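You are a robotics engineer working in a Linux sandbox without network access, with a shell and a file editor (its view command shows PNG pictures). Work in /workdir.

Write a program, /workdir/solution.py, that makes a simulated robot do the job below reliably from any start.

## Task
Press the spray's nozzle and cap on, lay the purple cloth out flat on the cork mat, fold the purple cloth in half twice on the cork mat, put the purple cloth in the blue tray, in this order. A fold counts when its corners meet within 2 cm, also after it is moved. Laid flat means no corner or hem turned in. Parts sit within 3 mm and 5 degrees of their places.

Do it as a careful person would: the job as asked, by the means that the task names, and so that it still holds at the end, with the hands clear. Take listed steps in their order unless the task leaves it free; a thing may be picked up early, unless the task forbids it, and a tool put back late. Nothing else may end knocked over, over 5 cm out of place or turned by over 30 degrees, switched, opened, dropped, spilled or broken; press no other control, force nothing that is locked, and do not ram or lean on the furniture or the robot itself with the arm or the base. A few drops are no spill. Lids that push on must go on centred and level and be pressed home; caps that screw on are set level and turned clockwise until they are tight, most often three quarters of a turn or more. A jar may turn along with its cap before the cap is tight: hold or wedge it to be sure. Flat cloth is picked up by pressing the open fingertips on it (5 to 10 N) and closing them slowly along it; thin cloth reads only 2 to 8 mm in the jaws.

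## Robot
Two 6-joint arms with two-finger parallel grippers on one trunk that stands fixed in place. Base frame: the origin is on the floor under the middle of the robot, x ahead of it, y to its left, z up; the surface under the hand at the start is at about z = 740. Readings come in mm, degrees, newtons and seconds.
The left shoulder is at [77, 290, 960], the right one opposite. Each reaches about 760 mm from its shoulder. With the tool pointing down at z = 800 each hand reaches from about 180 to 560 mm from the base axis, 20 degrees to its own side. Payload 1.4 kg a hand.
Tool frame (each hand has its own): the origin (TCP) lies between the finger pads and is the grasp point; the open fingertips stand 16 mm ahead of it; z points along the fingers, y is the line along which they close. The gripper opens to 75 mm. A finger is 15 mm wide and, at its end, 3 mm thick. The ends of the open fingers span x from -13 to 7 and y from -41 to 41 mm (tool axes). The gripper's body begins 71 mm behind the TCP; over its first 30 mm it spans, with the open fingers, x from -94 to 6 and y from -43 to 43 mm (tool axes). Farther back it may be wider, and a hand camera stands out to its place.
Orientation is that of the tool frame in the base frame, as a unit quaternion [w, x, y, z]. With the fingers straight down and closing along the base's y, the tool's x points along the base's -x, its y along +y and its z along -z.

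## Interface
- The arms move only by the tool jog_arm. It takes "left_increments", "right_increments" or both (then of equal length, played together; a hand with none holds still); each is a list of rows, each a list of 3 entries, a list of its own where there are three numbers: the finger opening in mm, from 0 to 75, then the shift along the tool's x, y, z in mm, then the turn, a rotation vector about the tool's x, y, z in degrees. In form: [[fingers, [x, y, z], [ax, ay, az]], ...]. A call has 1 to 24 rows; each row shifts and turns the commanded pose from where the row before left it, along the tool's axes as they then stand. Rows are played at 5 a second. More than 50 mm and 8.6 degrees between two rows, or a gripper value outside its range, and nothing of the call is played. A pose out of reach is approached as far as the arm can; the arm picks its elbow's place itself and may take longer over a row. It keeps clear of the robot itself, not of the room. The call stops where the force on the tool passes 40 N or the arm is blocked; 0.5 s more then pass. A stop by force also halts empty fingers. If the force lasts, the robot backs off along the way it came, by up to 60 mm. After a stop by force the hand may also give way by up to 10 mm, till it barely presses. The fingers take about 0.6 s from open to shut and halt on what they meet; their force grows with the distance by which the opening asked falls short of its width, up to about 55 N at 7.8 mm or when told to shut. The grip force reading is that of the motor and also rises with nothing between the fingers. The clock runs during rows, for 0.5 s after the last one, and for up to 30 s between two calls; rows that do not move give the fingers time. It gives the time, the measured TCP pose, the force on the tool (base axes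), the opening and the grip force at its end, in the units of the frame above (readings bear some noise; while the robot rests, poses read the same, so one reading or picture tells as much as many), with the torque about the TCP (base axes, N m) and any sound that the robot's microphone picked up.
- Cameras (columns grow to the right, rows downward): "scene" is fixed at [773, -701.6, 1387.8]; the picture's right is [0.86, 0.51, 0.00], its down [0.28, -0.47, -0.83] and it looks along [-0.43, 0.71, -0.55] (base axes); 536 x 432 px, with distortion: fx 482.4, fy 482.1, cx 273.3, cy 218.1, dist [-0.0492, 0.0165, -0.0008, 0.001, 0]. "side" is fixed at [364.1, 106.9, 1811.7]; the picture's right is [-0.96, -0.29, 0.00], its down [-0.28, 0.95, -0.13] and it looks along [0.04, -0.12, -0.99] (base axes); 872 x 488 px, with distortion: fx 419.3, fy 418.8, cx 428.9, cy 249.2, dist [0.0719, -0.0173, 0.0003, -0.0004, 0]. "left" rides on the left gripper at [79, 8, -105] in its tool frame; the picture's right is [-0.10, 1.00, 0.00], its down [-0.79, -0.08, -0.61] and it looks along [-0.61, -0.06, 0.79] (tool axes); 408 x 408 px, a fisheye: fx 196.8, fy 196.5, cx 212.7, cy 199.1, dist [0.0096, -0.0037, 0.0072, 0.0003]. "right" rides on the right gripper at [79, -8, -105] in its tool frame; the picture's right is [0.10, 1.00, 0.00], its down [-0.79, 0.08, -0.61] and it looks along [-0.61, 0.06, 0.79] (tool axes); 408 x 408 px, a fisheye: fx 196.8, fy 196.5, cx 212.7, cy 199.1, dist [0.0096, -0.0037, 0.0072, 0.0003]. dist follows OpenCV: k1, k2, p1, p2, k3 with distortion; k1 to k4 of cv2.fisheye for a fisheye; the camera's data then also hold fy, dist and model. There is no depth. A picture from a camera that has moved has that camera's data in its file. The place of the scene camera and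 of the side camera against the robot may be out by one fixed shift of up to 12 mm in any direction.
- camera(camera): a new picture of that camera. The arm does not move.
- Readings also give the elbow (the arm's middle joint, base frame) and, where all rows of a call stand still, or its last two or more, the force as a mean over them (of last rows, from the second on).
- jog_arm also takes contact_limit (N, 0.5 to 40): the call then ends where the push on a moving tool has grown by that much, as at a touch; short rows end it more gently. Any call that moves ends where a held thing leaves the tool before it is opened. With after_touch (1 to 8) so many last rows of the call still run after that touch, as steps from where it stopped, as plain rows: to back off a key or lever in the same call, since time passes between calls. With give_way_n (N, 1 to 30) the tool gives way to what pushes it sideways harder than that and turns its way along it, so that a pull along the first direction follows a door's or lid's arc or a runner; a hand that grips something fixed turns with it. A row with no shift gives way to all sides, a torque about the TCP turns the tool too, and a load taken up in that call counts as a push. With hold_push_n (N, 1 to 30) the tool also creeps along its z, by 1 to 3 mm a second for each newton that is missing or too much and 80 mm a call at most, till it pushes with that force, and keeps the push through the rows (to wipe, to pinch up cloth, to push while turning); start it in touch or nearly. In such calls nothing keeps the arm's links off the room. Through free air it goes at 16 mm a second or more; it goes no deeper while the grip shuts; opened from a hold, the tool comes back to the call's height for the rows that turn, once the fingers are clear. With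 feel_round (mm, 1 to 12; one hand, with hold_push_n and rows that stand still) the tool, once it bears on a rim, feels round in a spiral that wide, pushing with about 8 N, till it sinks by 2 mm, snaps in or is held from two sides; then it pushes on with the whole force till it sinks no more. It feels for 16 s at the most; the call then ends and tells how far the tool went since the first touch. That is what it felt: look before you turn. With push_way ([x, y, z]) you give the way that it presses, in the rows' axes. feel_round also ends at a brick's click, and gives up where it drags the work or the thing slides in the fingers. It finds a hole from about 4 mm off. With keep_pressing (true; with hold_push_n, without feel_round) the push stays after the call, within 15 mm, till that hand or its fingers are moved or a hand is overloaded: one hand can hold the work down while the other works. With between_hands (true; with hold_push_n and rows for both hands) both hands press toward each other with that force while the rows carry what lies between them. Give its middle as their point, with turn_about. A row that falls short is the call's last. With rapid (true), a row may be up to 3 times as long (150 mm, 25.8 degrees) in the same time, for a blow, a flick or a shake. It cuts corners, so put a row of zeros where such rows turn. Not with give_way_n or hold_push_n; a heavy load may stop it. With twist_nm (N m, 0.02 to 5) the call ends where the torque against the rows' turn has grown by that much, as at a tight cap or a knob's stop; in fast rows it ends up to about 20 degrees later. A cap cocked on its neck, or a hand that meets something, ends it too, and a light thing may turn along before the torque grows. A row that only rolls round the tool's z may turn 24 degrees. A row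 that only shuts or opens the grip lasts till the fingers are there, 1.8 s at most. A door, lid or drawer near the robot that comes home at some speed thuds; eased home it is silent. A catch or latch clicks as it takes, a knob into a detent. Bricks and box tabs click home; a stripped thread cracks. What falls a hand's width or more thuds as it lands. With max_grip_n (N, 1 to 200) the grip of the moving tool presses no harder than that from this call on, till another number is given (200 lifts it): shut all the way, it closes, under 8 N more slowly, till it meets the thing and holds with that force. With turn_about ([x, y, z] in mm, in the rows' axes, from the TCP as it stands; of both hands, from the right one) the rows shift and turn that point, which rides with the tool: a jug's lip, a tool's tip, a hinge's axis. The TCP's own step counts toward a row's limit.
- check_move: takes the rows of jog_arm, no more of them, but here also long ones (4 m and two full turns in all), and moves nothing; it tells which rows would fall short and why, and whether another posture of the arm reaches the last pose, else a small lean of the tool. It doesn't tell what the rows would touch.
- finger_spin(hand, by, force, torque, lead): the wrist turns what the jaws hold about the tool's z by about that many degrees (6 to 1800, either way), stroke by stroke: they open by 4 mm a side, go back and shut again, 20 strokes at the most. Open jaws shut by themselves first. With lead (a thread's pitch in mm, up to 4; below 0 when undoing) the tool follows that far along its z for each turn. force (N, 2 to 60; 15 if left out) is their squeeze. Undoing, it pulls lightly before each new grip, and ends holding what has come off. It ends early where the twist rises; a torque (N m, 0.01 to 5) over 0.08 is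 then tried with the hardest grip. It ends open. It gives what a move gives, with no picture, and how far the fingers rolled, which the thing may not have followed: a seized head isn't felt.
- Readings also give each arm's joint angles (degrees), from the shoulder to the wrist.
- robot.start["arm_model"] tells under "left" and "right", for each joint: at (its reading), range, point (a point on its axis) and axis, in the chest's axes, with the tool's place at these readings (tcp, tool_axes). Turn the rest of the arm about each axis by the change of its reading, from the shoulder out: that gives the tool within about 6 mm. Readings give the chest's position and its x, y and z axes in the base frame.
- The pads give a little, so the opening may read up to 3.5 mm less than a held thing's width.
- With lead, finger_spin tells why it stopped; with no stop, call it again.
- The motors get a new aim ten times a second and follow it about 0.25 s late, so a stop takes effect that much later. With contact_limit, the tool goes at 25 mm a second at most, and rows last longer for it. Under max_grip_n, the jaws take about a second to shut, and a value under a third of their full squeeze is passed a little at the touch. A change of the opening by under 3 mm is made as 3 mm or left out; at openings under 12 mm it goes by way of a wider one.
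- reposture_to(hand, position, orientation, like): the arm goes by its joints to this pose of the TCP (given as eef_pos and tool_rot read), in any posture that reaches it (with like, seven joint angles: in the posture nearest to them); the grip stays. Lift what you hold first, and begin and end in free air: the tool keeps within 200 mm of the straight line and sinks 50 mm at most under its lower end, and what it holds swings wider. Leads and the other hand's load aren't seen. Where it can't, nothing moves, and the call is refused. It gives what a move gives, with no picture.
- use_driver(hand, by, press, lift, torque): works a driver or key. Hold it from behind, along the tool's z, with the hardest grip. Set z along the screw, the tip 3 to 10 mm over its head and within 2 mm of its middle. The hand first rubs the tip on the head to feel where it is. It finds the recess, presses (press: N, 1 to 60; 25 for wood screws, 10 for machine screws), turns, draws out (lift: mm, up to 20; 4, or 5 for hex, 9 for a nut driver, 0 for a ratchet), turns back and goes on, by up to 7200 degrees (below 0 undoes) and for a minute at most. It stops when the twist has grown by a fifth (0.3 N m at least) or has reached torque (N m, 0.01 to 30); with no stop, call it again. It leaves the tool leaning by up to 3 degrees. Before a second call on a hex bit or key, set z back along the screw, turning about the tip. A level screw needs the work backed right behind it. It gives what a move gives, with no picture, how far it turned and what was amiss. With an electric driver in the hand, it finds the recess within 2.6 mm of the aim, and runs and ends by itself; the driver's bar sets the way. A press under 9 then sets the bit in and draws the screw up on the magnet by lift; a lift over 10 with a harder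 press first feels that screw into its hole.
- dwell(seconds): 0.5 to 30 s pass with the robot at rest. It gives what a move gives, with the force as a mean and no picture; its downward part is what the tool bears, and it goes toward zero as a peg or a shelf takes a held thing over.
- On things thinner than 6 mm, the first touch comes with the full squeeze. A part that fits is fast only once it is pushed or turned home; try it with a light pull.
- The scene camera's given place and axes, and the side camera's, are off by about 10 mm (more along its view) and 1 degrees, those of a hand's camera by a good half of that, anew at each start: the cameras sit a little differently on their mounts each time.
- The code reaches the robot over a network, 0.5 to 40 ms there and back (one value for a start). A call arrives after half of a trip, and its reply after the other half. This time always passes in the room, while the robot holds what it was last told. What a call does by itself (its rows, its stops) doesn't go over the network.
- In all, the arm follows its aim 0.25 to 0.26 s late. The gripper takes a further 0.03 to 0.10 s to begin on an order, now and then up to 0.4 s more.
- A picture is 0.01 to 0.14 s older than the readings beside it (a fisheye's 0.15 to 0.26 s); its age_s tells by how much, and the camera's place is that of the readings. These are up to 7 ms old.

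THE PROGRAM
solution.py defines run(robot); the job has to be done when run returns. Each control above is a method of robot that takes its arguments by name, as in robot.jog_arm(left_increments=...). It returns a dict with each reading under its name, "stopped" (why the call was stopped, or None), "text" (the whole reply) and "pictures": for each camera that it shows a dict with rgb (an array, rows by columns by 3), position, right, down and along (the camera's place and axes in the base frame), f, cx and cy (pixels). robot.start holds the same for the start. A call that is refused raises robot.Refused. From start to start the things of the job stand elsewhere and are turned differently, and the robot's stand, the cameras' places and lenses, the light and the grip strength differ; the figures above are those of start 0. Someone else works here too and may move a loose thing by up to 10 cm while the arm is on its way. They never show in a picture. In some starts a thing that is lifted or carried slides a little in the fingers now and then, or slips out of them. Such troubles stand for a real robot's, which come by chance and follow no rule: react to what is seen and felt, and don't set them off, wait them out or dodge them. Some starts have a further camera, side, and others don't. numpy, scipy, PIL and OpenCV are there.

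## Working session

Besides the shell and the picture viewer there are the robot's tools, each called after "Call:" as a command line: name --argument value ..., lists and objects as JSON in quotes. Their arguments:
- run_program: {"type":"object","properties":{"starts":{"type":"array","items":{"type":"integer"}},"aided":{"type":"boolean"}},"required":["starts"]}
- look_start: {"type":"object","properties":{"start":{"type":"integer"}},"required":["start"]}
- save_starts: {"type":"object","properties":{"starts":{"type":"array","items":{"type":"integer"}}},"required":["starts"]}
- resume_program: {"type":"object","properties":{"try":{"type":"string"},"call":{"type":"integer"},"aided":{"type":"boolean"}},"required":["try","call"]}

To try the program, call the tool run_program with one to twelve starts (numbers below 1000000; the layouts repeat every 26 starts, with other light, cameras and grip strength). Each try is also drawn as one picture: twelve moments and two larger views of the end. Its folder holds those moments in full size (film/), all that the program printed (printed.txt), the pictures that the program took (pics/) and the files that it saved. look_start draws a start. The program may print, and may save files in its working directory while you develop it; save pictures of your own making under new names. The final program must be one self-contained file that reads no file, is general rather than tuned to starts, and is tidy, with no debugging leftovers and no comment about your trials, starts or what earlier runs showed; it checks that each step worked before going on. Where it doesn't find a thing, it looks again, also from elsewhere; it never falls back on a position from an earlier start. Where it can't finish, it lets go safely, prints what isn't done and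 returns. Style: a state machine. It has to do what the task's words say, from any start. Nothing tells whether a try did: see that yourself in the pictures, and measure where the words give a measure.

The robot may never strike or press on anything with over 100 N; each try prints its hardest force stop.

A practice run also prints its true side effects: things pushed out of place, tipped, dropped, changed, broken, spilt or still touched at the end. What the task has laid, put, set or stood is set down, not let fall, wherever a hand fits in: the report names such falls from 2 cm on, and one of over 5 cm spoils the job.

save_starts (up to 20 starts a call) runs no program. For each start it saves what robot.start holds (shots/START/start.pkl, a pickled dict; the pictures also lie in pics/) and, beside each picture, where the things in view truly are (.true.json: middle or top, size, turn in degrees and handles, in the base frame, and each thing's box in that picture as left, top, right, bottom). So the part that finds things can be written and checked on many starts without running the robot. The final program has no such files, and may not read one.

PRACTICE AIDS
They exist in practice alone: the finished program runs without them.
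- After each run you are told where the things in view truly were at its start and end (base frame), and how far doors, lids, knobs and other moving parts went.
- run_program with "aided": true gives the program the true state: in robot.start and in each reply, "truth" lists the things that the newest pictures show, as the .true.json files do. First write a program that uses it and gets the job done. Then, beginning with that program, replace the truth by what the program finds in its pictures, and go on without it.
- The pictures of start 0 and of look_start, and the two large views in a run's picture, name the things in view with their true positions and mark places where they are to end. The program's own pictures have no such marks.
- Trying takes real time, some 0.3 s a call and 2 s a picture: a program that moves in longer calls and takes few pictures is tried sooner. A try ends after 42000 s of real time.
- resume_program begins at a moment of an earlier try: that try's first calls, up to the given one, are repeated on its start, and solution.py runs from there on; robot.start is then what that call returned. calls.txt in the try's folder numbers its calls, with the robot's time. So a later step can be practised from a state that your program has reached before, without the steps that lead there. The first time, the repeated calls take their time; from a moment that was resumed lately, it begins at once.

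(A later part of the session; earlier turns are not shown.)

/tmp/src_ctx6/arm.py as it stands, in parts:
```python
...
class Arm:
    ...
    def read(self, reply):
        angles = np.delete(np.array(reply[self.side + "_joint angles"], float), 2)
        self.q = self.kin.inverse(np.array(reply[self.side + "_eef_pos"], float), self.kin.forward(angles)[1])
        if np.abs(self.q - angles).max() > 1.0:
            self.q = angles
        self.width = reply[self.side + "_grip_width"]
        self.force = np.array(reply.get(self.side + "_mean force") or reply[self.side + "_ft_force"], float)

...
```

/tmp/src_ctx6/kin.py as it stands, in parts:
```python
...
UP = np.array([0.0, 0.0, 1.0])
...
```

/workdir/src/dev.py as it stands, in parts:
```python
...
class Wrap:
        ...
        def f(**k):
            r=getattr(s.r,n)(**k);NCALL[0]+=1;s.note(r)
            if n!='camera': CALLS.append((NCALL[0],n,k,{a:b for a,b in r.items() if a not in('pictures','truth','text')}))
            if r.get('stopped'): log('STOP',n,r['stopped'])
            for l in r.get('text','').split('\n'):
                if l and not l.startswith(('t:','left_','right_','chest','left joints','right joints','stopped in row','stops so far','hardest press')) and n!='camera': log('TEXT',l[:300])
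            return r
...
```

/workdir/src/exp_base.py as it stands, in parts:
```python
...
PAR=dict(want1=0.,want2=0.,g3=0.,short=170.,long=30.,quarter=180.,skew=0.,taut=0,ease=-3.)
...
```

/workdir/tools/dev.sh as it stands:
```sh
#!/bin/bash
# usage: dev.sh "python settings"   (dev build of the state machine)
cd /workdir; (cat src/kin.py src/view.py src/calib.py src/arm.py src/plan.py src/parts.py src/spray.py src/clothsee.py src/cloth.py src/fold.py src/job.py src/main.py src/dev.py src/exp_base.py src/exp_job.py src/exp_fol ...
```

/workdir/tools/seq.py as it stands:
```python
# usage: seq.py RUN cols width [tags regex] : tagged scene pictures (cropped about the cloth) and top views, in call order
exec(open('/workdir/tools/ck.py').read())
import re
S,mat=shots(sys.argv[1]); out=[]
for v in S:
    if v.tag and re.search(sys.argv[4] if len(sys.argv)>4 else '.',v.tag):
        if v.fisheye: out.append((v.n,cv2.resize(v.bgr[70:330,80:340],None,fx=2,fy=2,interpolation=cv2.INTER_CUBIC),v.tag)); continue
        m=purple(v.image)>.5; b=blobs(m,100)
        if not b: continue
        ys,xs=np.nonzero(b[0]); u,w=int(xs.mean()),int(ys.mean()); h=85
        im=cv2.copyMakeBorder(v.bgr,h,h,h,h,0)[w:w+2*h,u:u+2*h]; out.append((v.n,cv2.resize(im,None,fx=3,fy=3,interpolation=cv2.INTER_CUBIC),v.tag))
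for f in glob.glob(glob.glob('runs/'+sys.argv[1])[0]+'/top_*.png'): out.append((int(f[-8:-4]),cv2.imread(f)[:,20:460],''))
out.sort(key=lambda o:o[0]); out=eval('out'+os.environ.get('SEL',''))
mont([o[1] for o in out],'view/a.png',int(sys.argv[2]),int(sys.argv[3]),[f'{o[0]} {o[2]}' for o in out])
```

```bash
cd /workdir; cat src/arm.py src/plan.py; cat tools/force.py; cat src/dev.py
```

```text
# ---------------------------------------------------------------- arms

class Failed(Exception):
    """A step did not work; the message says what was seen or felt."""


class GiveUp(Exception):
    """The job cannot be finished; the message says why."""


def path(start, end, step=30.0, turn=7.0):
    """Evenly spaced poses on the straight way from one pose to another, without the first."""
    spin = to_rotvec(start[1].T @ end[1])
    count = int(np.ceil(max(1.0, norm(end[0] - start[0]) / step, norm(spin) / turn)))
    return [(start[0] + (end[0] - start[0]) * k / count, start[1] @ from_rotvec(spin * k / count))
            for k in range(1, count + 1)]


class Arm:
    """One arm. Its point and axes are the true pose of the tool, as far as the model knows it."""

    LINK_GIVE = vec(0.04, 0.04, 0.05, 0.5, 0.7, 0.7)
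    MOTOR_GIVE = vec(0.15, 0.125, 0.125, 1.8, 2.2, 2.5)

    def __init__(self, rig, side, start):
        self.rig, self.side = rig, side
        self.kin = Kinematics(start["arm_model"][side], start["chest position"])
        self.read(start)
        camera = View(start["pictures"][side])
        point, axes = self.aim = self.kin.forward(self.q)
        self.model = TrueArm(self.kin, (axes.T @ (camera.origin - point), axes.T @ camera.axes))
        self.grip = min(self.width, OPEN)
        self.held, self.unloaded = None, []

    def read(self, reply):
        angles = np.delete(np.array(reply[self.side + "_joint angles"], float), 2)
        self.q = self.kin.inverse(np.array(reply[self.side + "_eef_pos"], float), self.kin.forward(angles)[1])
        if np.abs(self.q - angles).max() > 1.0:
            self.q = angles
        self.width = reply[self.side + "_grip_width"]
        self.force = np.array(reply.get(self.side + "_mean force") or reply[self.side + "_ft_force"], float)

    @property
    def pose(self):
        return self.model.tool(self.q)

    @property
    def point(self):
        return self.pose[0]

    @property
    def axes(self):
        return self.pose[1]

    @property
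    def aimed(self):
        """The true pose that the motors are told to hold."""
        return self.model.tool(self.kin.inverse(*self.aim))

    def resync(self, lost, exact=False):
        """Keep the notion of the commanded pose near the measured one: stops and limits change it."""
        point, axes = self.kin.forward(self.q)
        miss, turn = point - self.aim[0], to_rotvec(self.aim[1].T @ axes)
        share = 1.0 if lost else 0.0 if exact else 1.0 if norm(miss) > 20.0 or norm(turn) > 6.0 else 0.15
        self.aim = self.aim[0] + share * miss, self.aim[1] @ from_rotvec(share * turn)

    def margin(self, point, axes):
        return self.kin.margin(self.model.joints(point, axes))

    def rows(self, poses, grips):
        """Rows that take the commanded pose through true poses, and the commanded pose after each."""
        rows, aims = [], [self.aim]
        for pose, grip in zip(poses, grips):
            point, axes = aims[-1]
            goal = aims[-1] if pose is None else self.kin.forward(self.model.joints(*pose))
            shift, turn = axes.T @ (goal[0] - point), to_rotvec(axes.T @ goal[1])
            shift, turn = shift / max(1.0, norm(shift) / 49.0), turn / max(1.0, norm(turn) / 8.5)
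            rows.append([float(np.clip(grip, 0.0, OPEN)), shift.tolist(), turn.tolist()])
            aims.append((point + axes @ shift, axes @ from_rotvec(turn)))
        return rows, aims[1:]

    def play(self, poses, grips=None, **options):
        return self.rig.play({self: poses}, None if grips is None else {self: grips}, **options)

    def move(self, point, axes=None, step=30.0, grip=None, **options):
        start = self.aimed
        poses = path(start, (np.asarray(point, float), start[1] if axes is None else axes), step)
        return self.play(poses, None if grip is None else [grip] * len(poses), **options)

    def shift(self, by, **options):
        return self.move(self.aimed[0] + by, **options)

    def sink(self, goal, axes, most=3.0, step=2.5, onward=False):
        """Go straight down to a point in short steps, or till the push passes most (N), gives way or something snaps.

        Under a push the soft joints would swing the tool aside, so the command leads against that.
        It starts in free air unless it goes onward from a touch. Returns the push, the height and whether it snapped."""
        self.unloaded = self.unloaded if onward else []
        point, push, peak, snapped = self.point, 3.0 * onward, 0.0, False
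        for _ in range(70):
            give = vec(0.0, 0.0, -np.clip(point[2] - goal[2], 0.5, step), 0.0, 0.0, 0.0)
            if push:
                give = self.kin.deflection(self.q, self.LINK_GIVE + self.MOTOR_GIVE)
                give *= -min(3.0, 4.0 / give[2])
            lean = to_rotvec(axes @ self.axes.T) - self.kin.deflection(self.q, self.LINK_GIVE)[3:] * push
            lean *= 0.25 * (norm(lean) > 1.5)
            aside = at_height(goal - point, 0.0) * (0.8 if push else 0.45)
            aimed = self.aimed
            stopped = self.play([(aimed[0] + give[:3] + aside, from_rotvec(give[3:] + lean) @ aimed[1]), None, None], exact=True)
            recent = self.unloaded[-8:] or [self.force[2]]
            push = self.force[2] - np.median(recent)
            if push < np.clip(np.ptp(recent) + 1.5, 3.0, 6.0):
                self.unloaded.append(self.force[2])
                push = 0.0
            point = self.point + self.kin.deflection(self.q, self.LINK_GIVE)[:3] * push
            peak, snapped = max(peak, push), "snap" in str(self.rig.reply.get("heard"))
            log('      sink', round(push, 1), point - goal, self.force, snapped)
            if snapped or stopped or push > most or peak > max(push + 6.0, 9.0) or point[2] < goal[2] + 0.4:
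                break
            if push and norm((point - goal)[:2]) > 7.0:
                break
        return push, point[2], snapped

    def fingers(self, opening, rows=1, **options):
        openings = np.linspace(min(self.width, OPEN), opening, rows + 1)[1:]
        return self.play([None] * rows, openings, **options)

    def glimpse(self):
        """The hand camera's view, placed by the arm's model alone: best for seeing things against the hand."""
        self.play([None] * 2)
        view = View(self.rig.picture(self.side))
        view.origin, view.axes = self.model.camera(self.q)
        return view

    def look(self):
        """The hand camera's view, placed by the mat. A view from a new posture also refines the model."""
        view = self.glimpse()
        if all(np.abs(pose[0] - self.q).max() > 5.0 for pose in self.model.poses):
            self.model.learn(view, self.q, self.width, self.rig.mat)
        view.origin, view.axes = self.model.camera(self.q)
        self.rig.mat.locate(view, (0.25, 1.5))
        return view


class Rig:
    """The robot: both arms and the fixed cameras."""

    def __init__(self, robot):
        self.robot = robot
        self.left, self.right = self.arms = [Arm(self, side, robot.start) for side in ("left", "right")]
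        self.fixed = {name: None for name in ("scene", "side") if name in robot.start["pictures"]}
        self.mat = self.tray = None
        self.posts = {}

    def picture(self, name):
        return self.robot.camera(camera=name)["pictures"][name]

    def look(self, name):
        """A fixed camera's view, placed by the mat the first time that it shows the mat well."""
        view = View(self.picture(name))
        if self.fixed[name] is not None:
            view.origin, view.axes = self.fixed[name]
        elif self.mat.locate(view, (1.0, 15.0)) is not None:
            self.fixed[name] = view.origin, view.axes
        view.placed = self.fixed[name] is not None
        return view

    def play(self, poses, grips=None, exact=False, **options):
        """Play poses (None: stay) and openings for one arm or both. Returns why it stopped, if it did."""
        grips = grips or {}
        count = max(len(p) for p in poses.values())
        plans = {}
        for arm, way in poses.items():
            openings = list(grips.get(arm, [arm.grip]))
            plans[arm] = arm.rows(list(way) + [None] * (count - len(way)), openings + openings[-1:] * count)
        for first in range(0, count, 24):
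            rows = {arm.side + "_increments": plan[0][first:first + 24] for arm, plan in plans.items()}
            self.reply = self.robot.jog_arm(**rows, **options)
            for arm in self.arms:
                arm.read(self.reply)
            for arm, (played, aims) in plans.items():
                last = min(first + 24, count) - 1
                arm.grip, arm.aim = played[last][0], aims[last]
                arm.resync(bool(self.reply["stopped"]) or "hold_push_n" in options, exact)
            if self.reply["stopped"]:
                return self.reply["stopped"]
        return None


# ---------------------------------------------------------------- choosing postures

PAD = vec(2.0, 0.0, 16.0)
HAND_BALLS = np.array([[-14, 20, -25, 14], [-40, 22, -55, 20], [-76, 34, -90, 22], [-20, 34, -90, 22],
                       [-26, 72, -118, 18], [-66, 58, -118, 18]], float)
HAND_BALLS = np.vstack([HAND_BALLS, HAND_BALLS * [1, -1, 1, 1],
                        [[-44, 0, -150, 48], [-52, 0, -200, 64], [40, 0, -135, 14], [80, 0, -104, 22]]])
BALL_RADII = np.concatenate([HAND_BALLS[:, 3], [40.0, 36.0, 36.0, 36.0, 50.0, 62.0]])
CHEST_X, CHEST_TOP = 165.0, 960.0
# Room round the mat that is not the job's (low and high corner): wall, parts board, repair stand, leaflet.
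KEEP_OUT = np.array([[[-900, 480, 0], [900, 900, 2000]], [[-85, -500, 0], [135, -328, 757]],
                     [[-85, -900, 0], [135, -500, 782]], [[162, -900, 0], [360, -353, 1005]]], float)
YAWS, TILTS = (grid.ravel() for grid in np.meshgrid(np.arange(-180.0, 180.0, 7.5), np.arange(-20.0, 76.0, 5.0)))
POSTURES = tool_axes(YAWS, TILTS)
EASINGS = np.array([from_rotvec([x, y, 0.0]) @ rot(2, z) for x in range(-70, 71, 10) for y in range(-70, 71, 10)
                    for z in (-90, -65, -45, -30, -15, 0, 15, 30, 45, 65, 90) if np.hypot(x, y) < 75.0])


def angle_between(a, b):
    return np.degrees(np.arccos(np.clip(((a * b).sum((-1, -2)) - 1.0) / 2.0, -1.0, 1.0)))


def lowest_tip(axes):
    """How far the fingertips reach below the TCP."""
    return -axes[..., 2, 2] * 16.0 + np.maximum(-axes[..., 2, 0] * 7.0, axes[..., 2, 0] * 13.0)


def tip_pose(tip, axes, pad=PAD):
    """The pose that puts a spot of the pads over a point and the fingertips' lowest corner at its height."""
    point = tip - axes @ pad
    point[..., 2] = tip[..., 2] + lowest_tip(axes)
    return point, axes


def tip_of(pose):
    return at_height(pose[0] + pose[1] @ PAD, pose[0][2] - lowest_tip(pose[1]))


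def balls(arm, point, axes):
    """Centres of balls that cover the hand and the forearm."""
    _, elbow, wrist, hand = arm.kin.chain(arm.kin.inverse(point, axes))[:4]
    links = [elbow + (wrist - elbow) * share for share in (0.0, 0.25, 0.5, 0.75, 1.0)] + [(wrist + hand) / 2]
    return np.concatenate([point[..., None, :] + HAND_BALLS[:, :3] @ np.swapaxes(axes, -1, -2), np.stack(links, -2)], -2)


def gap(first, second):
    """The least distance between two sets of balls."""
    squares = (first ** 2).sum(-1)[..., None] + (second ** 2).sum(-1)[..., None, :] - 2.0 * first @ np.swapaxes(second, -1, -2)
    return (np.sqrt(np.abs(squares)) - BALL_RADII[:, None] - BALL_RADII).min((-1, -2))


def headroom(centres, rig, posts=None):
    """The least distance of balls from the bench, the chest, the room kept out of, the tray's rim and upright posts."""
    x, y, z = np.moveaxis(centres, -1, 0)
    chest = np.hypot(np.maximum(x - CHEST_X, 0.0), np.maximum(z - CHEST_TOP, 0.0))
    room = np.minimum(z - TABLE_Z, chest)
    local = np.concatenate([rig.mat.local(centres), z[..., None]], -1)
    for low, high in KEEP_OUT:
        room = np.minimum(room, norm(np.maximum(np.maximum(low - local, local - high), 0.0)))
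    if rig.tray is not None:
        beside = np.abs(np.abs(rig.tray.local(centres)).max(-1) - Tray.HALF)
        room = np.minimum(room, np.hypot(np.maximum(beside - 3.0, 0.0), np.maximum(z - Tray.RIM, 0.0)))
    for place, radius, top in (rig.posts if posts is None else posts).values():
        beside = np.maximum(norm(centres[..., :2] - place[:2]) - radius, 0.0)
        room = np.minimum(room, np.hypot(beside, np.maximum(z - top, 0.0)))
    return (room - BALL_RADII).min(-1)


def strain(arm, point, axes, lifts=(0.0,), spare=3.0, posts=None):
    """A cost for what poses lack of reach and room, also when lifted; 1000 or more if they cannot be taken."""
    cost = 0.0
    for lift in lifts:
        margin = arm.margin(point + UP * lift, axes)
        room = headroom(balls(arm, point + UP * lift, axes), arm.rig, posts)
        cost = cost + 1000.0 * (margin < spare) + 4.0 * np.maximum(8.0 - margin, 0.0)
        cost = cost + 1000.0 * (room < 2.0) + 2.0 * np.maximum(12.0 - room, 0.0)
    return cost


def best_postures(tips, options, costs, lifts=(0.0,)):
    """The cheapest of each arm's options for its fingertips' spot that keep the arms apart, and the cost of them all."""
    arms = list(tips)
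    costs = [costs[arm] + strain(arm, *tip_pose(tips[arm], options[arm]), lifts) for arm in arms]
    order = [np.argsort(cost)[:150] for cost in costs]
    if len(arms) == 1:
        return {arms[0]: options[arms[0]][order[0][0]]}, costs[0].min()
    first, second = (balls(arm, *tip_pose(tips[arm], options[arm][best])) for arm, best in zip(arms, order))
    apart = gap(first[:, None], second[None])
    total = costs[0][order[0]][:, None] + costs[1][order[1]] + 1000.0 * (apart < 30.0) + 4.0 * np.maximum(60.0 - apart, 0.0)
    picks = np.unravel_index(total.argmin(), total.shape)
    return {arm: options[arm][best[pick]] for arm, best, pick in zip(arms, order, picks)}, total.min()


def home(arm):
    """A pose at the arm's own side, clear of the work."""
    return vec(300.0, 290.0 * arm.kin.sign, 1030.0), tool_axes(0.0, 5.0)


def joint_ways(ends, step=35.0):
    """Poses for each arm between two sets of joint angles, in equal numbers of rows, kept from dipping to the bench."""
    for count in range(1, 200):
        ways = {arm: arm.model.tool(a + (b - a) * np.linspace(0, 1, count + 1)[:, None]) for arm, (a, b) in ends.items()}
        if all(norm(np.diff(points, axis=0)).max() < step and angle_between(axes[1:], axes[:-1]).max() < 7.5
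               for points, axes in ways.values()):
            break
    for points, _ in ways.values():
        points[:, 2] = np.maximum(points[:, 2], min(points[0, 2], points[-1, 2], MAT_Z + 110.0))
    return ways


def glide(rig, goals, grips=None):
    """Move hands through free air by their joints, by the shortest route that keeps them clear."""
    now = {arm: arm.kin.inverse(*arm.aim) for arm in rig.arms}
    end = {arm: arm.model.joints(*goals[arm]) if arm in goals else now[arm] for arm in rig.arms}
    rest = {arm: arm.model.joints(*home(arm)) for arm in rig.arms}
    stops = {arm: [(now[arm], now[arm]), (end[arm], end[arm]), (now[arm], end[arm])]
             + [(rest[arm], rest[arm]), (rest[arm], end[arm]), (now[arm], rest[arm])] * (arm in goals) for arm in rig.arms}
    routes = [[now, end]] + [[now, *({rig.left: a, rig.right: b} for a, b in zip(left, right)), end]
                             for left in stops[rig.left] for right in stops[rig.right]]
    best = None
    for route in sorted(routes, key=lambda r: sum(max(np.abs(a[arm] - b[arm]).max() for arm in a) for a, b in zip(r, r[1:]))):
        legs = [joint_ways({arm: (a[arm], b[arm]) for arm in a}) for a, b in zip(route, route[1:])
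                if any(a[arm] is not b[arm] for arm in a)]
        if not legs:
            return None
        ways = {arm: [np.concatenate([leg[arm][k][1:] for leg in legs]) for k in (0, 1)] for arm in rig.arms}
        covers = [balls(arm, *ways[arm]) for arm in rig.arms]
        room = np.min([gap(*covers) - 35.0] + [headroom(cover, rig) for arm, cover in zip(rig.arms, covers) if arm in goals], 0)
        lack = min(15.0, room[0], room[-1]) - 1.0 - room.min()
        if best is None or lack < best[0]:
            best = lack, ways
        if lack <= 0.0:
            break
    if best[0] > 15.0:
        raise Failed("there is no clear way for the arms")
    return rig.play({arm: list(zip(*best[1][arm])) for arm in goals}, grips)


def plan_carry(starts, ways, wishes, step=22.0):
    """Poses that lead fingertips along ways together, each hand as near as it can be to the axes wished for, and their cost."""
    last, poses, worst = starts, {arm: [] for arm in ways}, 0.0
    for k in range(len(next(iter(ways.values())))):
        tips = {arm: way[k] for arm, way in ways.items()}
        options = {arm: EASINGS @ wishes[arm][k] for arm in ways}
        costs = {arm: angle_between(EASINGS, np.eye(3)) + angle_between(options[arm], last[arm][1]) ** 2 / 60.0 for arm in ways}
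        postures, cost = best_postures(tips, options, costs)
        goals, worst = {arm: tip_pose(tips[arm], postures[arm]) for arm in ways}, max(worst, cost)
        count = max(len(path(last[arm], goals[arm], step)) for arm in ways)
        for arm in ways:
            start, spin = tip_of(last[arm]), to_rotvec(last[arm][1].T @ postures[arm])
            poses[arm] += [tip_pose(start + (tips[arm] - start) * share, last[arm][1] @ from_rotvec(spin * share))
                           for share in np.arange(1, count + 1) / count]
        last = goals
    return poses, worst
# usage: force.py layout state flat|strip|stripx|quarter [PAR overrides]  : one state against the fake robot
exec(open('/workdir/tools/fake.py').read())
import sys
print=builtins.print
def log(*a):
    if str(a[0]).strip() not in('hover','QUAD','halves','tray'): print(*[np.round(x,1) if isinstance(x,float) else x for x in a])
def rel(tag,arms,way,wish): print('   ',tag,int(angle_between(arms[0].axes,wish)),end='')
def show(*a): pass
def spy(t): pass
def mark(*a): pass
def rect(c,hx,hy,yaw=0): return (np.array([[hx,hy],[-hx,hy],[-hx,-hy],[hx,-hy]])@rot(2,yaw)[:2,:2].T+c[:2])
if len(sys.argv)>4: PAR.update(eval(sys.argv[4]))
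for n in map(int,sys.argv[1].split(',')):
    f,job=make(n,[[0,0]]*4); rig=job.rig; m=rig.mat.centre; print('=====',n,m)
    f.poly=dict(flat=rect(work_place(rig)-m,148,148,2),strip=rect(np.clip(vec(460.,-70.,743.)-m,[-8,10,0],[8,10,0]),148,73,-28),s52=rect(vec(452.,-27.,743.)-m,148,73,-28),stripy=rect(vec(max(m[0]-18,PAR['far'])-74-m[0],PAR.get('ys',-22),0),74,146,1),stripx=rect(vec(-25,0,0),148,73,-2),
      quarter=rect(vec(max(m[0]-60,440)-m[0],50,0),73,73,0))[sys.argv[3]]
    job.rig.tray=Tray(m+[195,330,0],0.); job.seen=survey(rig); step(getattr(job,sys.argv[2]))
import types,pickle,os,io,builtins,traceback
np.set_printoptions(precision=1,suppress=True,linewidth=160)
_log=open('dev.txt','w')
NCALL=[0];CALLS=[]
def log(*a):
    builtins.print(f'[{NCALL[0]}]',*[np.round(x,2) if isinstance(x,float) else x for x in a],file=_log,flush=True)
class Wrap:
    def __init__(s,robot): s.r=robot;s.start=robot.start;s.Refused=robot.Refused;s.truth={};s.note(robot.start);s.pics=[];s.rig=None
    def note(s,r):
        for t in r.get('truth') or []:
            if 'centre' in t or t['name'] not in s.truth: s.truth[t['name']]=t
    def __getattr__(s,n):
        def f(**k):
            r=getattr(s.r,n)(**k);NCALL[0]+=1;s.note(r)
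            if n!='camera': CALLS.append((NCALL[0],n,k,{a:b for a,b in r.items() if a not in('pictures','truth','text')}))
            if r.get('stopped'): log('STOP',n,r['stopped'])
            for l in r.get('text','').split('\n'):
                if l and not l.startswith(('t:','left_','right_','chest','left joints','right joints','stopped in row','stops so far','hardest press')) and n!='camera': log('TEXT',l[:300])
            return r
        return f
SHOTS=[]
_View=View
class View(_View):
    def __init__(s,p):
        super().__init__(p); s.pic=p; s.n=NCALL[0]; s.tag=''
        w=W[0]
        if w is not None:
            s.truth=dict(w.truth)
            if w.rig is not None and w.rig.mat is not None: s.arms={a.side:(a.pose,a.width,a.q,a.model.camera_mount()) for a in w.rig.arms}
        SHOTS.append(s)
        if len(SHOTS)>12: SHOTS[-12]=types.SimpleNamespace(**{k:v for k,v in SHOTS[-12].__dict__.items() if k!='image' and (k!='pic' or SHOTS[-12].tag or globals().get('ALLSHOTS'))})
W=[None]
def dump():
    rig=W[0].rig
    pickle.dump(({a:b for a,b in W[0].start.items() if a not in('pictures','truth','text')},CALLS),open('calls.pkl','wb'))
    pickle.dump(dict(mat=(rig.mat.centre,rig.mat.axes) if rig and rig.mat else None,shots=[{k:v for k,v in s.__dict__.items() if k in('pic','n','tag','truth','arms','origin','axes','mount')} for s in SHOTS if s.tag or globals().get('ALLSHOTS')]),open('shots.pkl','wb'))
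def T(name):
    return [t for n,t in W[0].truth.items() if name in n][0]
def world(p):
    m=W[0].rig.mat
    return m.centre+(np.array(p,float)-MATTRUE[0])@m.axes.T
MATTRUE=[None]
class _P(pickle.Pickler):
    def persistent_id(s,o): return 'robot' if o is W[0] else None
    def reducer_override(s,o):
        if isinstance(o,type) and globals().get(o.__name__) is o and o.__name__ in MINE: return _cls,(o.__name__,)
        return NotImplemented
def _cls(n): return globals()[n]
def _enc(o,seen):
    if o is W[0]: return ('@robot',)
    if isinstance(o,type): return ('@cls',o.__name__)
    if type(o).__name__ in MINE:
        if id(o) in seen: return ('@ref',id(o))
        seen.add(id(o)); return ('@obj',type(o).__name__,id(o),_enc({k:v for k,v in o.__dict__.items() if k not in('reply','pic','truth','seen','arms0','recheck')},seen))
    if isinstance(o,dict): return ('@dict',[(_enc(k,seen),_enc(v,seen)) for k,v in o.items()])
    if isinstance(o,list): return [_enc(v,seen) for v in o]
    if isinstance(o,tuple): return ('@tup',[_enc(v,seen) for v in o])
    return o
def _dec(o,seen):
    if isinstance(o,list): return [_dec(v,seen) for v in o]
    if isinstance(o,tuple):
        if o[0]=='@robot': return W[0]
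        if o[0]=='@cls': return globals()[o[1]]
        if o[0]=='@ref': return seen[o[1]]
        if o[0]=='@tup': return tuple(_dec(v,seen) for v in o[1])
        if o[0]=='@dict': return {_dec(k,seen):_dec(v,seen) for k,v in o[1]}
        x=seen[o[2]]=object.__new__(globals()[o[1]]);x.__dict__.update(_dec(o[3],seen));return x
    return o
class _Mine:
    def __contains__(s,n): return isinstance(globals().get(n),type) and getattr(globals()[n],'__module__','')==Rig.__module__ and n!='Wrap'
MINE=_Mine()
def checkpoint(name,extra=None):
    rig=W[0].rig
    rig.left.play([None])
    W[0].truth['@last']={k:v for k,v in LAST.items() if k in('prs','before')}
    pickle.dump((_enc((rig,extra),set()),NCALL[0],MATTRUE[0],W[0].truth),open(f'ck_{rig.reply["t"]:.1f}.pkl','wb'))
    log('CHECKPOINT',name,'t',rig.reply['t'],'call',NCALL[0])
def begin(robot):
    W[0]=w=Wrap(robot)
    if robot.start['t']>0:
        import glob
        fs=sorted(glob.glob(f'/workdir/runs/*/ck_{robot.start["t"]:.1f}.pkl'))
        for f in fs[::-1]:
            st,NCALL[0],MATTRUE[0],tr=pickle.load(open(f,'rb'))
            rig,extra=_dec(st,{})
            if norm(rig.right.kin.forward(rig.right.q)[0]-robot.start['right_eef_pos'])<1.5: break
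        else: raise SystemExit('no checkpoint '+str(fs))
        w.truth={**tr,**w.truth};LAST.update(tr.get('@last',{}));w.rig=rig;[a.resync(False) for a in rig.arms];rig.reply=robot.start
        return rig,extra
    if 'cork mat' in w.truth: MATTRUE[0]=np.array(w.truth['cork mat']['top'])
    return None,None
def run(robot):
    rig,extra=begin(robot)
    try: experiment(W[0],rig,extra)
    except Exception:
        log(traceback.format_exc()); builtins.print('EXC',traceback.format_exc()[-100:])
    finally: dump()
```

```bash
cd /workdir; cat tools/fake.py | head -80; cat tools/res.sh; sed -n 1,138p src/kin.py | grep -n "def \|^[A-Z]"; tools/dev.sh "$(cat /tmp/fl)"; tools/py tools/force.py 3,18,1,10,2 fold_first flat 2>&1 | cut -c1-200 | head -90
```

```text
# kinematic stand-in robot with a flat painted cloth, for catching code errors and unreachable plans
exec(open('/workdir/tools/ck.py').read())
class Fake:
    class Refused(Exception): pass
    def __init__(s,n,poly):
        s.start=pickle.load(open(f'/workdir/shots/{n}/start.pkl','rb')); s.start.pop('truth',None)
        import json
        s.mat=np.array([t for t in json.load(open(f'/workdir/shots/{n}/pics/000_scene.true.json'))['things'] if 'cork' in t['name']][0]['top'])
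        s.poly=poly; s.t=0; s.kin={};s.pose={};s.mount={};s.w={}; s.bad=0
        for a in('left','right'):
            s.kin[a]=Kinematics(s.start['arm_model'][a],s.start['chest position'])
            s.pose[a]=s.kin[a].forward(np.delete(np.array(s.start[a+'_joint angles']),2)); v=_View(s.start['pictures'][a])
            p,A=s.pose[a]; s.mount[a]=A.T@(v.origin-p),A.T@v.axes; s.w[a]=75.
    def jog_arm(s,**k):
        for a in s.kin:
            for g,d,r in k.get(a+'_increments',[]):
                assert norm(np.array(d))<=50 and norm(np.array(r))<=8.6
                p,A=s.pose[a]; s.pose[a]=p+A@d,A@from_rotvec(r); s.w[a]=max(g,2.5) if s.pose[a][0][2]<800 or s.w[a]==2.5 else g
                m=s.kin[a].margin(s.kin[a].inverse(*s.pose[a]))
                if m<-2 and s.bad<s.t: s.bad=s.t+20; print('   FAKE out of reach',a,s.pose[a][0],round(m,1))
            if 'hold_push_n' in k and a+'_increments' in k: s.pose[a]=tip_pose(at_height(tip_of(s.pose[a]),745),s.pose[a][1])
        s.t+=.5+.2*max(len(k.get(a+'_increments',[])) for a in s.kin)
        r=dict(t=s.t,stopped=None,text='')
        for a in s.kin:
            r.update({a+'_joint angles':np.insert(s.kin[a].inverse(*s.pose[a]),2,0),a+'_eef_pos':s.pose[a][0],a+'_grip_width':s.w[a],a+'_ft_force':[0,0,0]})
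        return r
    def camera(s,camera):
        pic=dict(s.start['pictures'][camera])
        if camera in s.kin:
            p,A=s.pose[camera]; R=A@s.mount[camera][1]; pic.update(position=p+A@s.mount[camera][0],right=R[:,0],down=R[:,1],along=R[:,2])
        v=_View(pic); h,w=v.image.shape[:2]; P=v.on_plane(np.stack(np.meshgrid(np.arange(0,w,.5)-.25,np.arange(0,h,.5)-.25),-1),743)[...,:2]-s.mat[:2]
        im=np.full(P.shape[:2]+(3,),190,np.uint8); im[(np.abs(P)<MAT_HALF).all(-1)]=(170,122,78)
        for poly,col in ((np.array([[85,220],[305,220],[305,440],[85,440]]),(60,110,180)),(np.array(s.poly),(150,110,195))):
            M=np.zeros((1600,1600),np.uint8); cv2.fillPoly(M,[np.int32(poly[:,::-1]+800)],1); I=np.clip(np.round(P+800),0,1599).astype(int); im[M[I[...,0],I[...,1]]>0]=col
        pic['rgb']=cv2.resize(im,(w,h),interpolation=cv2.INTER_AREA); return dict(pictures={camera:pic})
def make(n,poly):
    f=Fake(n,poly); W[0]=w=Wrap(f); job=Job(w); w.rig=job.rig; job.loose=[]
    job.rig.mat=Mat(f.mat,0.)
    for a in job.rig.arms: a.empty=1.2; a.model.x[:]=0; a.model.learn=lambda *k:None
    glide(job.rig,{a:home(a) for a in job.rig.arms})
    return f,job
def step(state):
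    t=time.process_time()
    try: nxt=state()
    except Failed as e: print('FAILED',state.__name__,e); return None
    print('>>',state.__name__,'->',nxt and nxt.__name__,'cpu',round(time.process_time()-t,1)); return nxt
os.chdir('/tmp')
#!/bin/bash
# res.sh regex RUN..
p=$1; shift; for r in "$@"; do grep -hE "$p" /workdir/runs/${r}*/dev.txt | cut -c7-175 | sed 's/^ *//'; done
11:UP = np.array([0.0, 0.0, 1.0])
12:TOOL_DOWN = np.diag([-1.0, 1.0, -1.0])
15:def vec(*values):
19:def norm(v):
23:def unit(v):
27:def wrap(degrees):
31:def rot(axis, degrees):
43:def from_rotvec(degrees):
47:def to_rotvec(matrix):
51:def apply(matrix, v):
55:def heading(v):
59:def along(degrees):
64:def at_height(point, z):
68:def tool_axes(yaw, tilt, lean=0.0):
79:    def __init__(self, model, chest):
84:    def chain(self, q):
96:    def forward(self, q):
99:    def inverse(self, point, axes):
116:    def margin(self, q):
121:    def deflection(self, q, softness):
128:    def load(self, q):
===== 3 [488. -20. 743.]
   corner [0,0] 
   rake [('l', 20.0, (2, 28), '[0,-2,-1]', 2.5, 0)]
    taken (2, 27, -1) 331
    put (2, 27, -1)
   corner [0,1] 
   corner [0,0] 
   rake [('l', 21.0, (-87, 12), '[0,1,1]', 2.5, 0), ('r', 21.0, (92, 12), '[0,0,1]', 2.5, 0)]
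    taken (-88, 12, 1) (92, 12, -1) 113
    pulled (-88, 12, 0) (92, 12, 0) 111
    far (-88, 12, 0) (92, 12, 0)
   corner [-70,-2] 
   corner [-70,-3] 
    down (-87, 12, -5) (91, 12, 5)
   FAKE out of reach left [534.3  95.  769.9] -2.6
    laid (-87, 12, -5) (91, 12, 5)
>> fold_first -> check_first cpu 2.7
===== 18 [438.  30. 743.]
   corner [0,1] 
   rake [('l', 20.0, (2, 18), '[0,-2,0]', 2.5, 0)]
    taken (2, 17, -1) 376
    put (2, 17, -1)
   corner [0,1] 
   corner [0,1] 
   rake [('l', 21.0, (-87, 12), '[0,1,1]', 2.5, 0), ('r', 21.0, (92, 12), '[0,0,1]', 2.5, 0)]
    taken (-88, 12, 1) (92, 12, -1) 113
    pulled (-88, 12, 0) (92, 12, 0) 111
    far (-88, 12, 0) (92, 12, 0)
   corner [-70,-2] 
   corner [-70,-2] 
    down (-84, 12, -15) (91, 12, 5)
   FAKE out of reach left [509.5 143.6 767.6] -2.6
    laid (-84, 12, -15) (91, 12, 5)
>> fold_first -> check_first cpu 2.5
===== 1 [538. -70. 743.]
   corner [0,2] 
   rake [('l', 20.0, (2, 40), '[0,-3,-2]', 2.5, 0)]
    taken (2, 39, -1) 308
    put (2, 39, -1)
   corner [0,0] 
   corner [0,0] 
   rake [('l', 21.0, (-87, 12), '[0,1,0]', 2.5, 0), ('r', 21.0, (92, 12), '[0,0,1]', 2.5, 0)]
    taken (-88, 12, 1) (92, 12, -1) 114
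    pulled (-84, 11, -20) (90, 12, 10) 113
    far (-84, 11, -20) (90, 12, 10)
   corner [-70,-2] 
   corner [-70,-2] 
    down (-91, 22, 5) (93, 11, -5)
   FAKE out of reach left [581.   61.6 770.3] -2.6
    laid (-91, 22, 5) (93, 11, -5)
>> fold_first -> check_first cpu 2.8
===== 10 [538. -20. 743.]
   corner [0,2] 
   rake [('l', 20.0, (2, 38), '[0,-3,-2]', 2.5, 0)]
    taken (2, 37, -1) 339
    put (2, 37, -1)
   corner [0,1] 
   corner [0,1] 
   rake [('l', 21.0, (-87, 12), '[0,1,0]', 2.5, 0), ('r', 21.0, (92, 12), '[0,0,1]', 2.5, 0)]
    taken (-88, 12, 1) (92, 12, -1) 113
    pulled (-84, 11, -20) (90, 12, 10) 112
    far (-84, 11, -20) (90, 12, 10)
   corner [-70,-2] 
   corner [-70,-2] 
    down (-91, 22, 5) (93, 11, -5)
   FAKE out of reach left [593.   97.6 770.4] -2.6
    laid (-91, 22, 5) (93, 11, -5)
>> fold_first -> check_first cpu 2.8
===== 2 [388. -20. 743.]
   corner [-1,2] 
   rake [('l', 20.0, (2, 12), '[0,-1,0]', 2.5, 0)]
    taken (2, 12, -1) 324
    put (2, 12, -1)
   corner [0,0] 
   corner [0,0] 
   rake [('l', 21.0, (-87, 0), '[0,0,1]', 2.5, 0), ('r', 21.0, (92, 20), '[0,-1,1]', 2.5, 0)]
    taken (-87, 0, 1) (92, 20, -1) 106
    pulled (-87, 12, 0) (92, 12, 0) 112
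    far (-87, 12, 0) (92, 12, 0)
   corner [-70,-2] 
   corner [-70,-2] 
    down (-86, 12, -5) (89, 12, 15)
   FAKE out of reach right [ 515.9 -176.5  767.6] -2.2
    laid (-86, 12, -5) (89, 12, 15)
>> fold_first -> check_first cpu 2.6
```

```bash
cd /workdir; python3 - <<'E'
import re
p='tools/force.py'; s=open(p).read()
s=s.replace("if len(sys.argv)>4:","""_held=held
def held(t,holds):
    _held(t,holds)
    if t=='pulled': f.poly=f.poly+[-(max(f.poly[:,0].max()+m[0]-max(m[0]-30.,PAR['far']),0)-12),0]
    if t=='lifted': pass
_rise=rise
def rise(rig,arms,by=UP*70.):
    _rise(rig,arms,by)
    if abs(by[2]-32.)<.1: f.poly=np.minimum(f.poly,[999,f.poly[:,1].max()-45])
if len(sys.argv)>4:""")
open(p,'w').write(s)
E
tools/py tools/force.py 3,18,1,10,2 fold_first flat 2>&1 | cut -c1-200 | grep -E "===|FA|down|>>|pulled"; tools/py tools/force.py 3,18,1,10,2 fold_second stripy 2>&1 | cut -c1-200 | head -100
```

```text
===== 3 [488. -20. 743.]
    pulled (-88, 12, 0) (92, 12, 0) 111
    down (-84, 12, -15) (89, 12, 15)
>> fold_first -> check_first cpu 2.7
===== 18 [438.  30. 743.]
    pulled (-88, 12, 0) (92, 12, 0) 111
    down (-84, 12, -15) (89, 12, 15)
>> fold_first -> check_first cpu 2.6
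===== 1 [538. -70. 743.]
    pulled (-84, 11, -20) (90, 12, 10) 113
    down (-87, 12, -5) (89, 12, 15)
   FAKE out of reach left [520.5  63.  769.8] -2.6
>> fold_first -> check_first cpu 2.7
===== 10 [538. -20. 743.]
    pulled (-84, 11, -20) (90, 12, 10) 112
    down (-87, 12, -5) (91, 12, 5)
   FAKE out of reach left [529.1  97.8 810. ] -2.6
>> fold_first -> check_first cpu 2.4
===== 2 [388. -20. 743.]
    pulled (-87, 12, 0) (92, 12, 0) 112
    down (-84, 12, -15) (89, 12, 15)
>> fold_first -> check_first cpu 2.6
===== 3 [488. -20. 743.]
   corner [0,1] 
   FAKE out of reach right [447.3  97.2 875.4] -2.5
   corner [0,2] 
   rake [('r', 20.0, (0, 25), '[2,-2,-2]', 2.5, 0)]
    taken (2, 24, -2) 139
   under 0.0 1.0
    lifted (2, 24, -2) 79
    arc (-14, 37, 20)
    arc (-25, 44, 25)
    arc (-25, 44, 25)
    arc (-18, 22, 40)
    arc (-18, 15, 50)
    down (-18, 15, 50)
    laid (-18, 15, 50)
>> fold_second -> check_second cpu 0.6
===== 18 [438.  30. 743.]
   corner [0,0] 
   corner [0,2] 
   rake [('r', 20.0, (0, 33), '[2,-2,-3]', 2.5, 0)]
    taken (2, 32, -2) 81
   under 0.0 1.0
    lifted (2, 32, -2) 84
    arc (-19, 43, 20)
    arc (-20, 13, 19)
    arc (-20, 13, 19)
    arc (-24, 27, 40)
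    arc (-24, 20, 50)
    down (-24, 20, 50)
    laid (-24, 20, 50)
>> fold_second -> check_second cpu 0.7
===== 1 [538. -70. 743.]
   corner [0,2] 
   corner [-1,2] 
   rake [('r', 20.0, (0, 25), '[2,-2,-2]', 2.5, 0)]
    taken (2, 24, -2) 192
   under 0.0 1.0
    lifted (2, 24, -2) 79
    arc (-14, 37, 20)
    arc (-25, 43, 25)
    arc (-25, 43, 25)
    arc (-18, 22, 40)
    arc (-18, 15, 50)
    down (-18, 15, 50)
    laid (-18, 15, 50)
>> fold_second -> check_second cpu 0.6
===== 10 [538. -20. 743.]
   corner [0,0] 
   corner [-1,2] 
   rake [('r', 20.0, (0, 35), '[2,-3,-3]', 2.5, 0)]
    taken (2, 34, -2) 149
   under 0.0 1.0
    lifted (2, 34, -2) 87
    arc (-20, 45, 20)
    arc (-34, 51, 25)
    arc (-34, 51, 25)
    arc (-26, 29, 40)
    arc (-26, 21, 50)
    down (-26, 21, 50)
    laid (-26, 21, 50)
>> fold_second -> check_second cpu 0.6
===== 2 [388. -20. 743.]
   corner [0,0] 
   corner [-1,2] 
   rake [('r', 20.0, (0, 18), '[2,-1,-2]', 2.5, 0)]
    taken (1, 17, -2) 133
   under 0.0 1.0
    lifted (1, 17, -2) 80
    arc (-11, 30, 20)
    arc (-16, 18, 24)
    arc (-4, 18, 29)
    arc (-13, 17, 40)
    arc (-12, 11, 50)
    down (-12, 11, 50)
    laid (-12, 11, 50)
>> fold_second -> check_second cpu 0.6
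```

```bash
cd /workdir; sed -n 60,138p src/kin.py
```

```text
    angle = np.radians(degrees)
    return np.stack([np.cos(angle), np.sin(angle), np.zeros_like(angle)], -1)


def at_height(point, z):
    return vec(point[0], point[1], z)


def tool_axes(yaw, tilt, lean=0.0):
    """The tool pointing down, tilted forward toward the heading yaw; the jaws close across it."""
    return rot(2, yaw) @ rot(0, lean) @ rot(1, -np.asarray(tilt, float)) @ TOOL_DOWN


class Kinematics:
    """Closed-form model of one arm; joints are yaw, shoulder, elbow, wrist pitch, yaw, roll."""

    SHOULDER_OUT, UPPER, FORE, FORE_UP, WRIST = 20.0, 264.0, 245.0, 60.0, 74.0
    TCP = vec(44.0, 0.0, 166.3)

    def __init__(self, model, chest):
        self.base = vec(model["point"][0][0], model["point"][0][1], chest[2])
        self.sign = -np.sign(model["axis"][0][2])
        self.limits = np.delete(np.array(model["range"], float), 2, axis=0)

    def chain(self, q):
        """Shoulder, elbow, two wrist points, TCP and the tool's axes."""
        q = np.moveaxis(q, -1, 0)
        turn = rot(2, -self.sign * q[0])
        shoulder = self.base + turn[..., 0] * self.SHOULDER_OUT
        elbow = shoulder + (turn @ rot(1, q[1]))[..., 2] * self.UPPER
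        wrist = elbow + turn @ rot(1, q[1] + q[2] - 90.0) @ vec(self.FORE, 0.0, self.FORE_UP)
        frame = turn @ rot(1, q[1] + q[2] + q[3] - 180.0)
        hand = wrist - frame[..., 2] * self.WRIST
        axes = frame @ rot(0, self.sign * (q[4] - 90.0)) @ rot(2, self.sign * q[5]) @ TOOL_DOWN
        return shoulder, elbow, wrist, hand, hand + axes @ self.TCP, axes

    def forward(self, q):
        return self.chain(q)[4:]

    def inverse(self, point, axes):
        """Joint angles for poses; where the arm is too short, it is left nearly straight."""
        hand = point - axes @ self.TCP - self.base
        yaw = heading(hand)
        local = rot(2, -yaw) @ axes @ TOOL_DOWN
        side = -np.degrees(np.arcsin(np.clip(local[..., 1, 2], -1.0, 1.0)))
        pitch = np.arctan2(local[..., 0, 2], local[..., 2, 2])
        roll = np.degrees(np.arctan2(local[..., 1, 0], local[..., 1, 1]))
        r = norm(hand[..., :2]) - self.SHOULDER_OUT + self.WRIST * np.sin(pitch)
        z = hand[..., 2] + self.WRIST * np.cos(pitch)
        fore = np.hypot(self.FORE, self.FORE_UP)
        bend = np.arccos(np.clip((r * r + z * z - self.UPPER ** 2 - fore ** 2) / (2 * self.UPPER * fore), -1, 0.9925))
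        shoulder = np.degrees(np.arctan2(r, z) - np.arctan2(fore * np.sin(bend), self.UPPER + fore * np.cos(bend)))
        elbow = np.degrees(bend + np.arctan2(self.FORE_UP, self.FORE))
        return np.stack([-self.sign * yaw, shoulder, elbow, wrap(np.degrees(pitch) + 180.0 - shoulder - elbow),
                         90.0 + self.sign * side, self.sign * roll], -1)

    def margin(self, q):
        """Degrees left to the nearest joint limit or to a straight elbow."""
        ends = np.minimum(q - self.limits[:, 0], self.limits[:, 1] - q).min(-1)
        return np.minimum(ends, (q[..., 2] - 26.0) / 2.0)

    def deflection(self, q, softness):
        """The tool's shift and turn for each newton that pushes its fingertips up."""
        points, axes = self.forward(np.vstack([q, q + 0.01 * np.eye(6)]))
        twists = np.hstack([points[1:] - points[0], to_rotvec(axes[1:] @ axes[0].T)]) / 0.01
        tips = points[:, 2] + 14.0 * axes[:, 2, 2]
        return (softness * np.degrees(tips[1:] - tips[0]) / 10.0) @ twists

    def load(self, q):
        """Rough gravity torque (N m) on the three pitch joints and the wrist's yaw joint."""
        shoulder, elbow, wrist, hand, _, axes = self.chain(q)
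        masses = [(1.4, (shoulder + elbow) / 2), (1.0, (elbow + wrist) / 2), (0.8, (wrist + hand) / 2),
                  (0.7, hand + axes[..., 2] * 60.0)]
        out = along(-self.sign * q[..., 0])
        across = np.cross(out, UP) * self.sign
        levers = [(shoulder, out), (elbow, out), (wrist, out), (hand, across)]
        return np.stack([sum(m * ((p - pivot) * way).sum(-1) for m, p in masses[i:]) * 0.0098
                         for i, (pivot, way) in enumerate(levers)], -1)
```

```bash
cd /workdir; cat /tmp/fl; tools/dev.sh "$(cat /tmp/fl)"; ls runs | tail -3
```

```text
NOSPRAY=1;NOREC=1;TMAX=620;STOP=('open_strip','open_square','stow_cloth');PAR.update(short=190,quarter=220);Job.on_mat=lambda s,p:True
086_start3
087_start3
088_start3
```

Call:
resume_program --try "048_start3" --call 214 --aided true

```text
start 3: the program ran to its end; ended at 451 s after 104 calls; force stops 0; side effects: none; picture: runs/089_start3/film.png
truly, at the start (base frame, mm): screen spray bottle middle [352.0, -407.0, 797.0], turned -98.0 degrees; black spray nozzle middle [435.0, -234.0, 748.0], turned -66.0 degrees; teal spray cap middle [425.0, -281.0, 753.0], turned -25.0 degrees; purple cloth middle [435.0, 336.0, 760.0], its own corners [[512.0, 374.0, 743.0], [502.0, 288.0, 742.0], [373.0, 289.0, 741.0], [401.0, 379.0, 793.0]], 24% lying open; cork mat top [488.0, -20.0, 743.0], turned -90.0 degrees; blue tray top [683.0, 310.0, 744.0], turned -90.0 degrees; new display middle [441.0, -406.0, 755.0], turned -90.0 degrees; cracked display middle [508.0, -557.0, 775.0], turned -90.0 degrees; blue keypad cover middle [508.0, -583.0, 777.0], turned -90.0 degrees; small parts board middle [513.0, -406.0, 746.0], turned -90.0 degrees
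truly, at the end (base frame, mm): screen spray bottle middle [352.0, -407.0, 797.0], turned -98.0 degrees; black spray nozzle middle [435.0, -234.0, 748.0], turned -66.0 degrees; teal spray cap middle [425.0, -281.0, 753.0], turned -25.0 degrees; purple cloth middle [399.0, -108.0, 754.0], its own corners [[477.0, -123.0, 763.0], [471.0, -148.0, 775.0], [468.0, -150.0, 747.0], [469.0, -148.0, 744.0]], 20% lying open; cork mat top [488.0, -20.0, 743.0], turned -90.0 degrees; blue tray top [683.0, 310.0, 744.0], turned -90.0 degrees; new display middle [441.0, -406.0, 755.0], turned -90.0 degrees; small parts board middle [513.0, -406.0, 746.0], turned -90.0 degrees; blue tray middle [683.0, 310.0, 755.0], turned -90.0 degrees
```

```bash
cd /workdir; cut -c1-200 runs/089_start3/dev.txt | head -70; tools/py tools/seq.py 089 6 300 >/dev/null
```

```text
[219] STATE fold_first 336.9
[223]    hover left (0, 28) 0.0
[223]    corner [-2,3] 0:[-1,1,1]
[227]    rake [('l', 20.0, (0, 28), '[2,4,4]', 2.0, 1)]
[229]     taken l w2.0 (0, 28, -2) 0:[-1,-15,-7]
[233]     put l w24.1 (0, 28, -2) 0:[0,-1,1]
[237]    hover left (-89, 12) 0.0
[239]    hover right (90, 12) 0.0
[239]    corner [10,0] 1:[2,-6,4]
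[239]    corner [5,13] 2:[3,3,1]
[243]    rake [('l', 21.0, (-89, 12), '[-3,0,4]', 1.1, 8), ('r', 21.0, (90, 12), '[-3,-2,1]', 1.7, 7)]
[245]     taken l w0.8 (-89, 13, 1) 1:[-6,-18,5] r w1.7 (89, 12, -1) 2:[-1,-12,12]
[247]     pulled l w0.8 (-90, 13, 0) 1:[4,-17,6] r w1.7 (90, 13, 0) 2:[1,-12,12]
[248]     far l w0.8 (-90, 13, 0) 0:[-3,3,1] r w1.7 (90, 13, 0) 3:[-1,-3,3]
[251]    corner [-4,6] 0:[2,-3,1]
[253]    corner [-2,-2] 3:[2,0,3]
[256]     down l w0.8 (-86, 12, -15) 0:[-5,1,1] 1:[3,-1,12] r w1.7 (86, 11, 14) 2:[9,2,24] 3:[2,-1,3]
[258] TEXT left hand out of reach, approached as far as the arm can: row 2 (row 2: joint 4 at its end (1 is at the shoulder); short by 11.0 mm and 0.0 degrees)
[259]     laid l w23.5 (-86, 12, -15) 0:[-5,0,1] 1:[1,-4,7] r w24.4 (86, 11, 15) 2:[2,0,13] 3:[2,-2,2]
[259] STATE check_first 387.9
[264]    QUAD fold1 area 0.48 sides [147.3 290.1 145.5 295.1] gaps [7.1 2.8 0.7 6.5] wob 5.1
[264]    TRUE fold1 0.5 top 759.0 sides [  9. 287.  11. 285.] z [ 1.  7. 13.  2.]
[264]    MISS1 [[0,1],[3,2]] ['[6,-4,-6]', '[0,-2,-11]']
[264] STATE fold_second 392.3
[264]    corner [2,-3] 2:[2,3,13] 3:[0,3,2]
[268]    hover right (-2, 38) 0.0
[268]    corner [-1,-2] 0:[4,-1,1] 1:[0,5,7]
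[272]    rake [('r', 20.0, (-2, 38), '[-2,1,1]', 1.1, 4)]
[274]     taken r w1.1 (-1, 39, -2) 0:[-14,-11,-10] 1:[-2,0,9]
[278]    under 0.57 0.0
[279]     lifted r w1.1 (-1, 39, -2) 0:[-23,-12,-42] 1:[-2,-1,9]
[283]     put r w24.4 (-1, 39, -2) 0:[0,0,1] 1:[4,2,17]
[284] TEXT left hand out of reach, approached as far as the arm can: row 1 (row 1: the arm would meet the other arm; short by 20.0 mm and 6.0 degrees)
[287]    hover right (-2, 38) 0.0
[287]    corner [1,0] 0:[-1,1,1] 1:[3,2,17]
[291]    rake [('r', 24.0, (-2, 38), '[3,1,1]', 3.4, 4)]
[293]     taken r w3.4 (0, 38, -2) 0:[-2,-14,-1] 1:[-3,-3,27]
[297]    under 0.0 0.41
[298]     lifted r w3.4 (0, 38, -3) 0:[-2,-14,-1] 1:[-3,-3,28]
[300]     arc w3.1 (-24, 49, 18) 0:[-4,-13,2] 1:[5,2,24] | 2:[11,-1,5] 3:[7,1,1]
[302]     arc w3.1 (-36, 48, 24) 0:[-1,-13,2] 1:[8,4,23] | 2:[10,-1,5] 3:[7,1,1]
[304]     arc w3.1 (-34, 46, 23) 0:[-2,-14,2] 1:[7,3,24] | 2:[5,4,7] 3:[7,1,1]
[306]     arc w2.8 (-34, 33, 39) 0:[-4,-14,1] 1:[13,0,20] 2:[7,-35,-57] 3:[6,-37,-62] | 0:[17,25,64] 2:[6,3,6] 3:[7,1,1]
[308]     arc w2.8 (-33, 24, 50) 0:[-5,-14,1] 1:[16,-2,17] 2:[16,-12,-10] 3:[14,-13,-14] | 0:[26,1,16] 1:[6,12,32] 2:[6,2,5] 3:[7,1,1]
[310]     down r w2.8 (-33, 23, 50) 0:[25,1,16] 1:[5,11,32] 2:[6,2,5] 3:[7,1,1]
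[313]     laid r w19.9 (-34, 24, 51) 0:[33,-6,20] 1:[7,-1,32] 2:[5,2,4] 3:[7,1,1]
[313] STATE check_second 445.9
[318]    QUAD fold2 area 0.18 sides [162.  114.6 157.5  94.6] gaps [ 6.2 18.   3.9  6.7] wob 12.9
[318]    TRUE fold2 0.2 top 789.0 sides [28. 28.  4. 32.] z [20. 32.  4.  1.]
[318]    MISS2 fold2 max 32 first ['[6,25,-12]', '[1,2,-3]'] second ['[-8,-25,-19]', '[-3,-2,-28]']
[318] PRINT the second fold's corners do not meet: laying it out again
[318] END 451.0 {'finding the mat': 1, 'finding the tray': 1, 'laying the cloth flat': 6, 'folding the cloth': 1}Traceback (most recent call last):
  File "/workdir/tools/seq.py", line 4, in <module>
    S,mat=shots(sys.argv[1]); out=[]
          ~~~~~^^^^^^^^^^^^^
  File "<string>", line 9, in shots
IndexError: list index out of range
```

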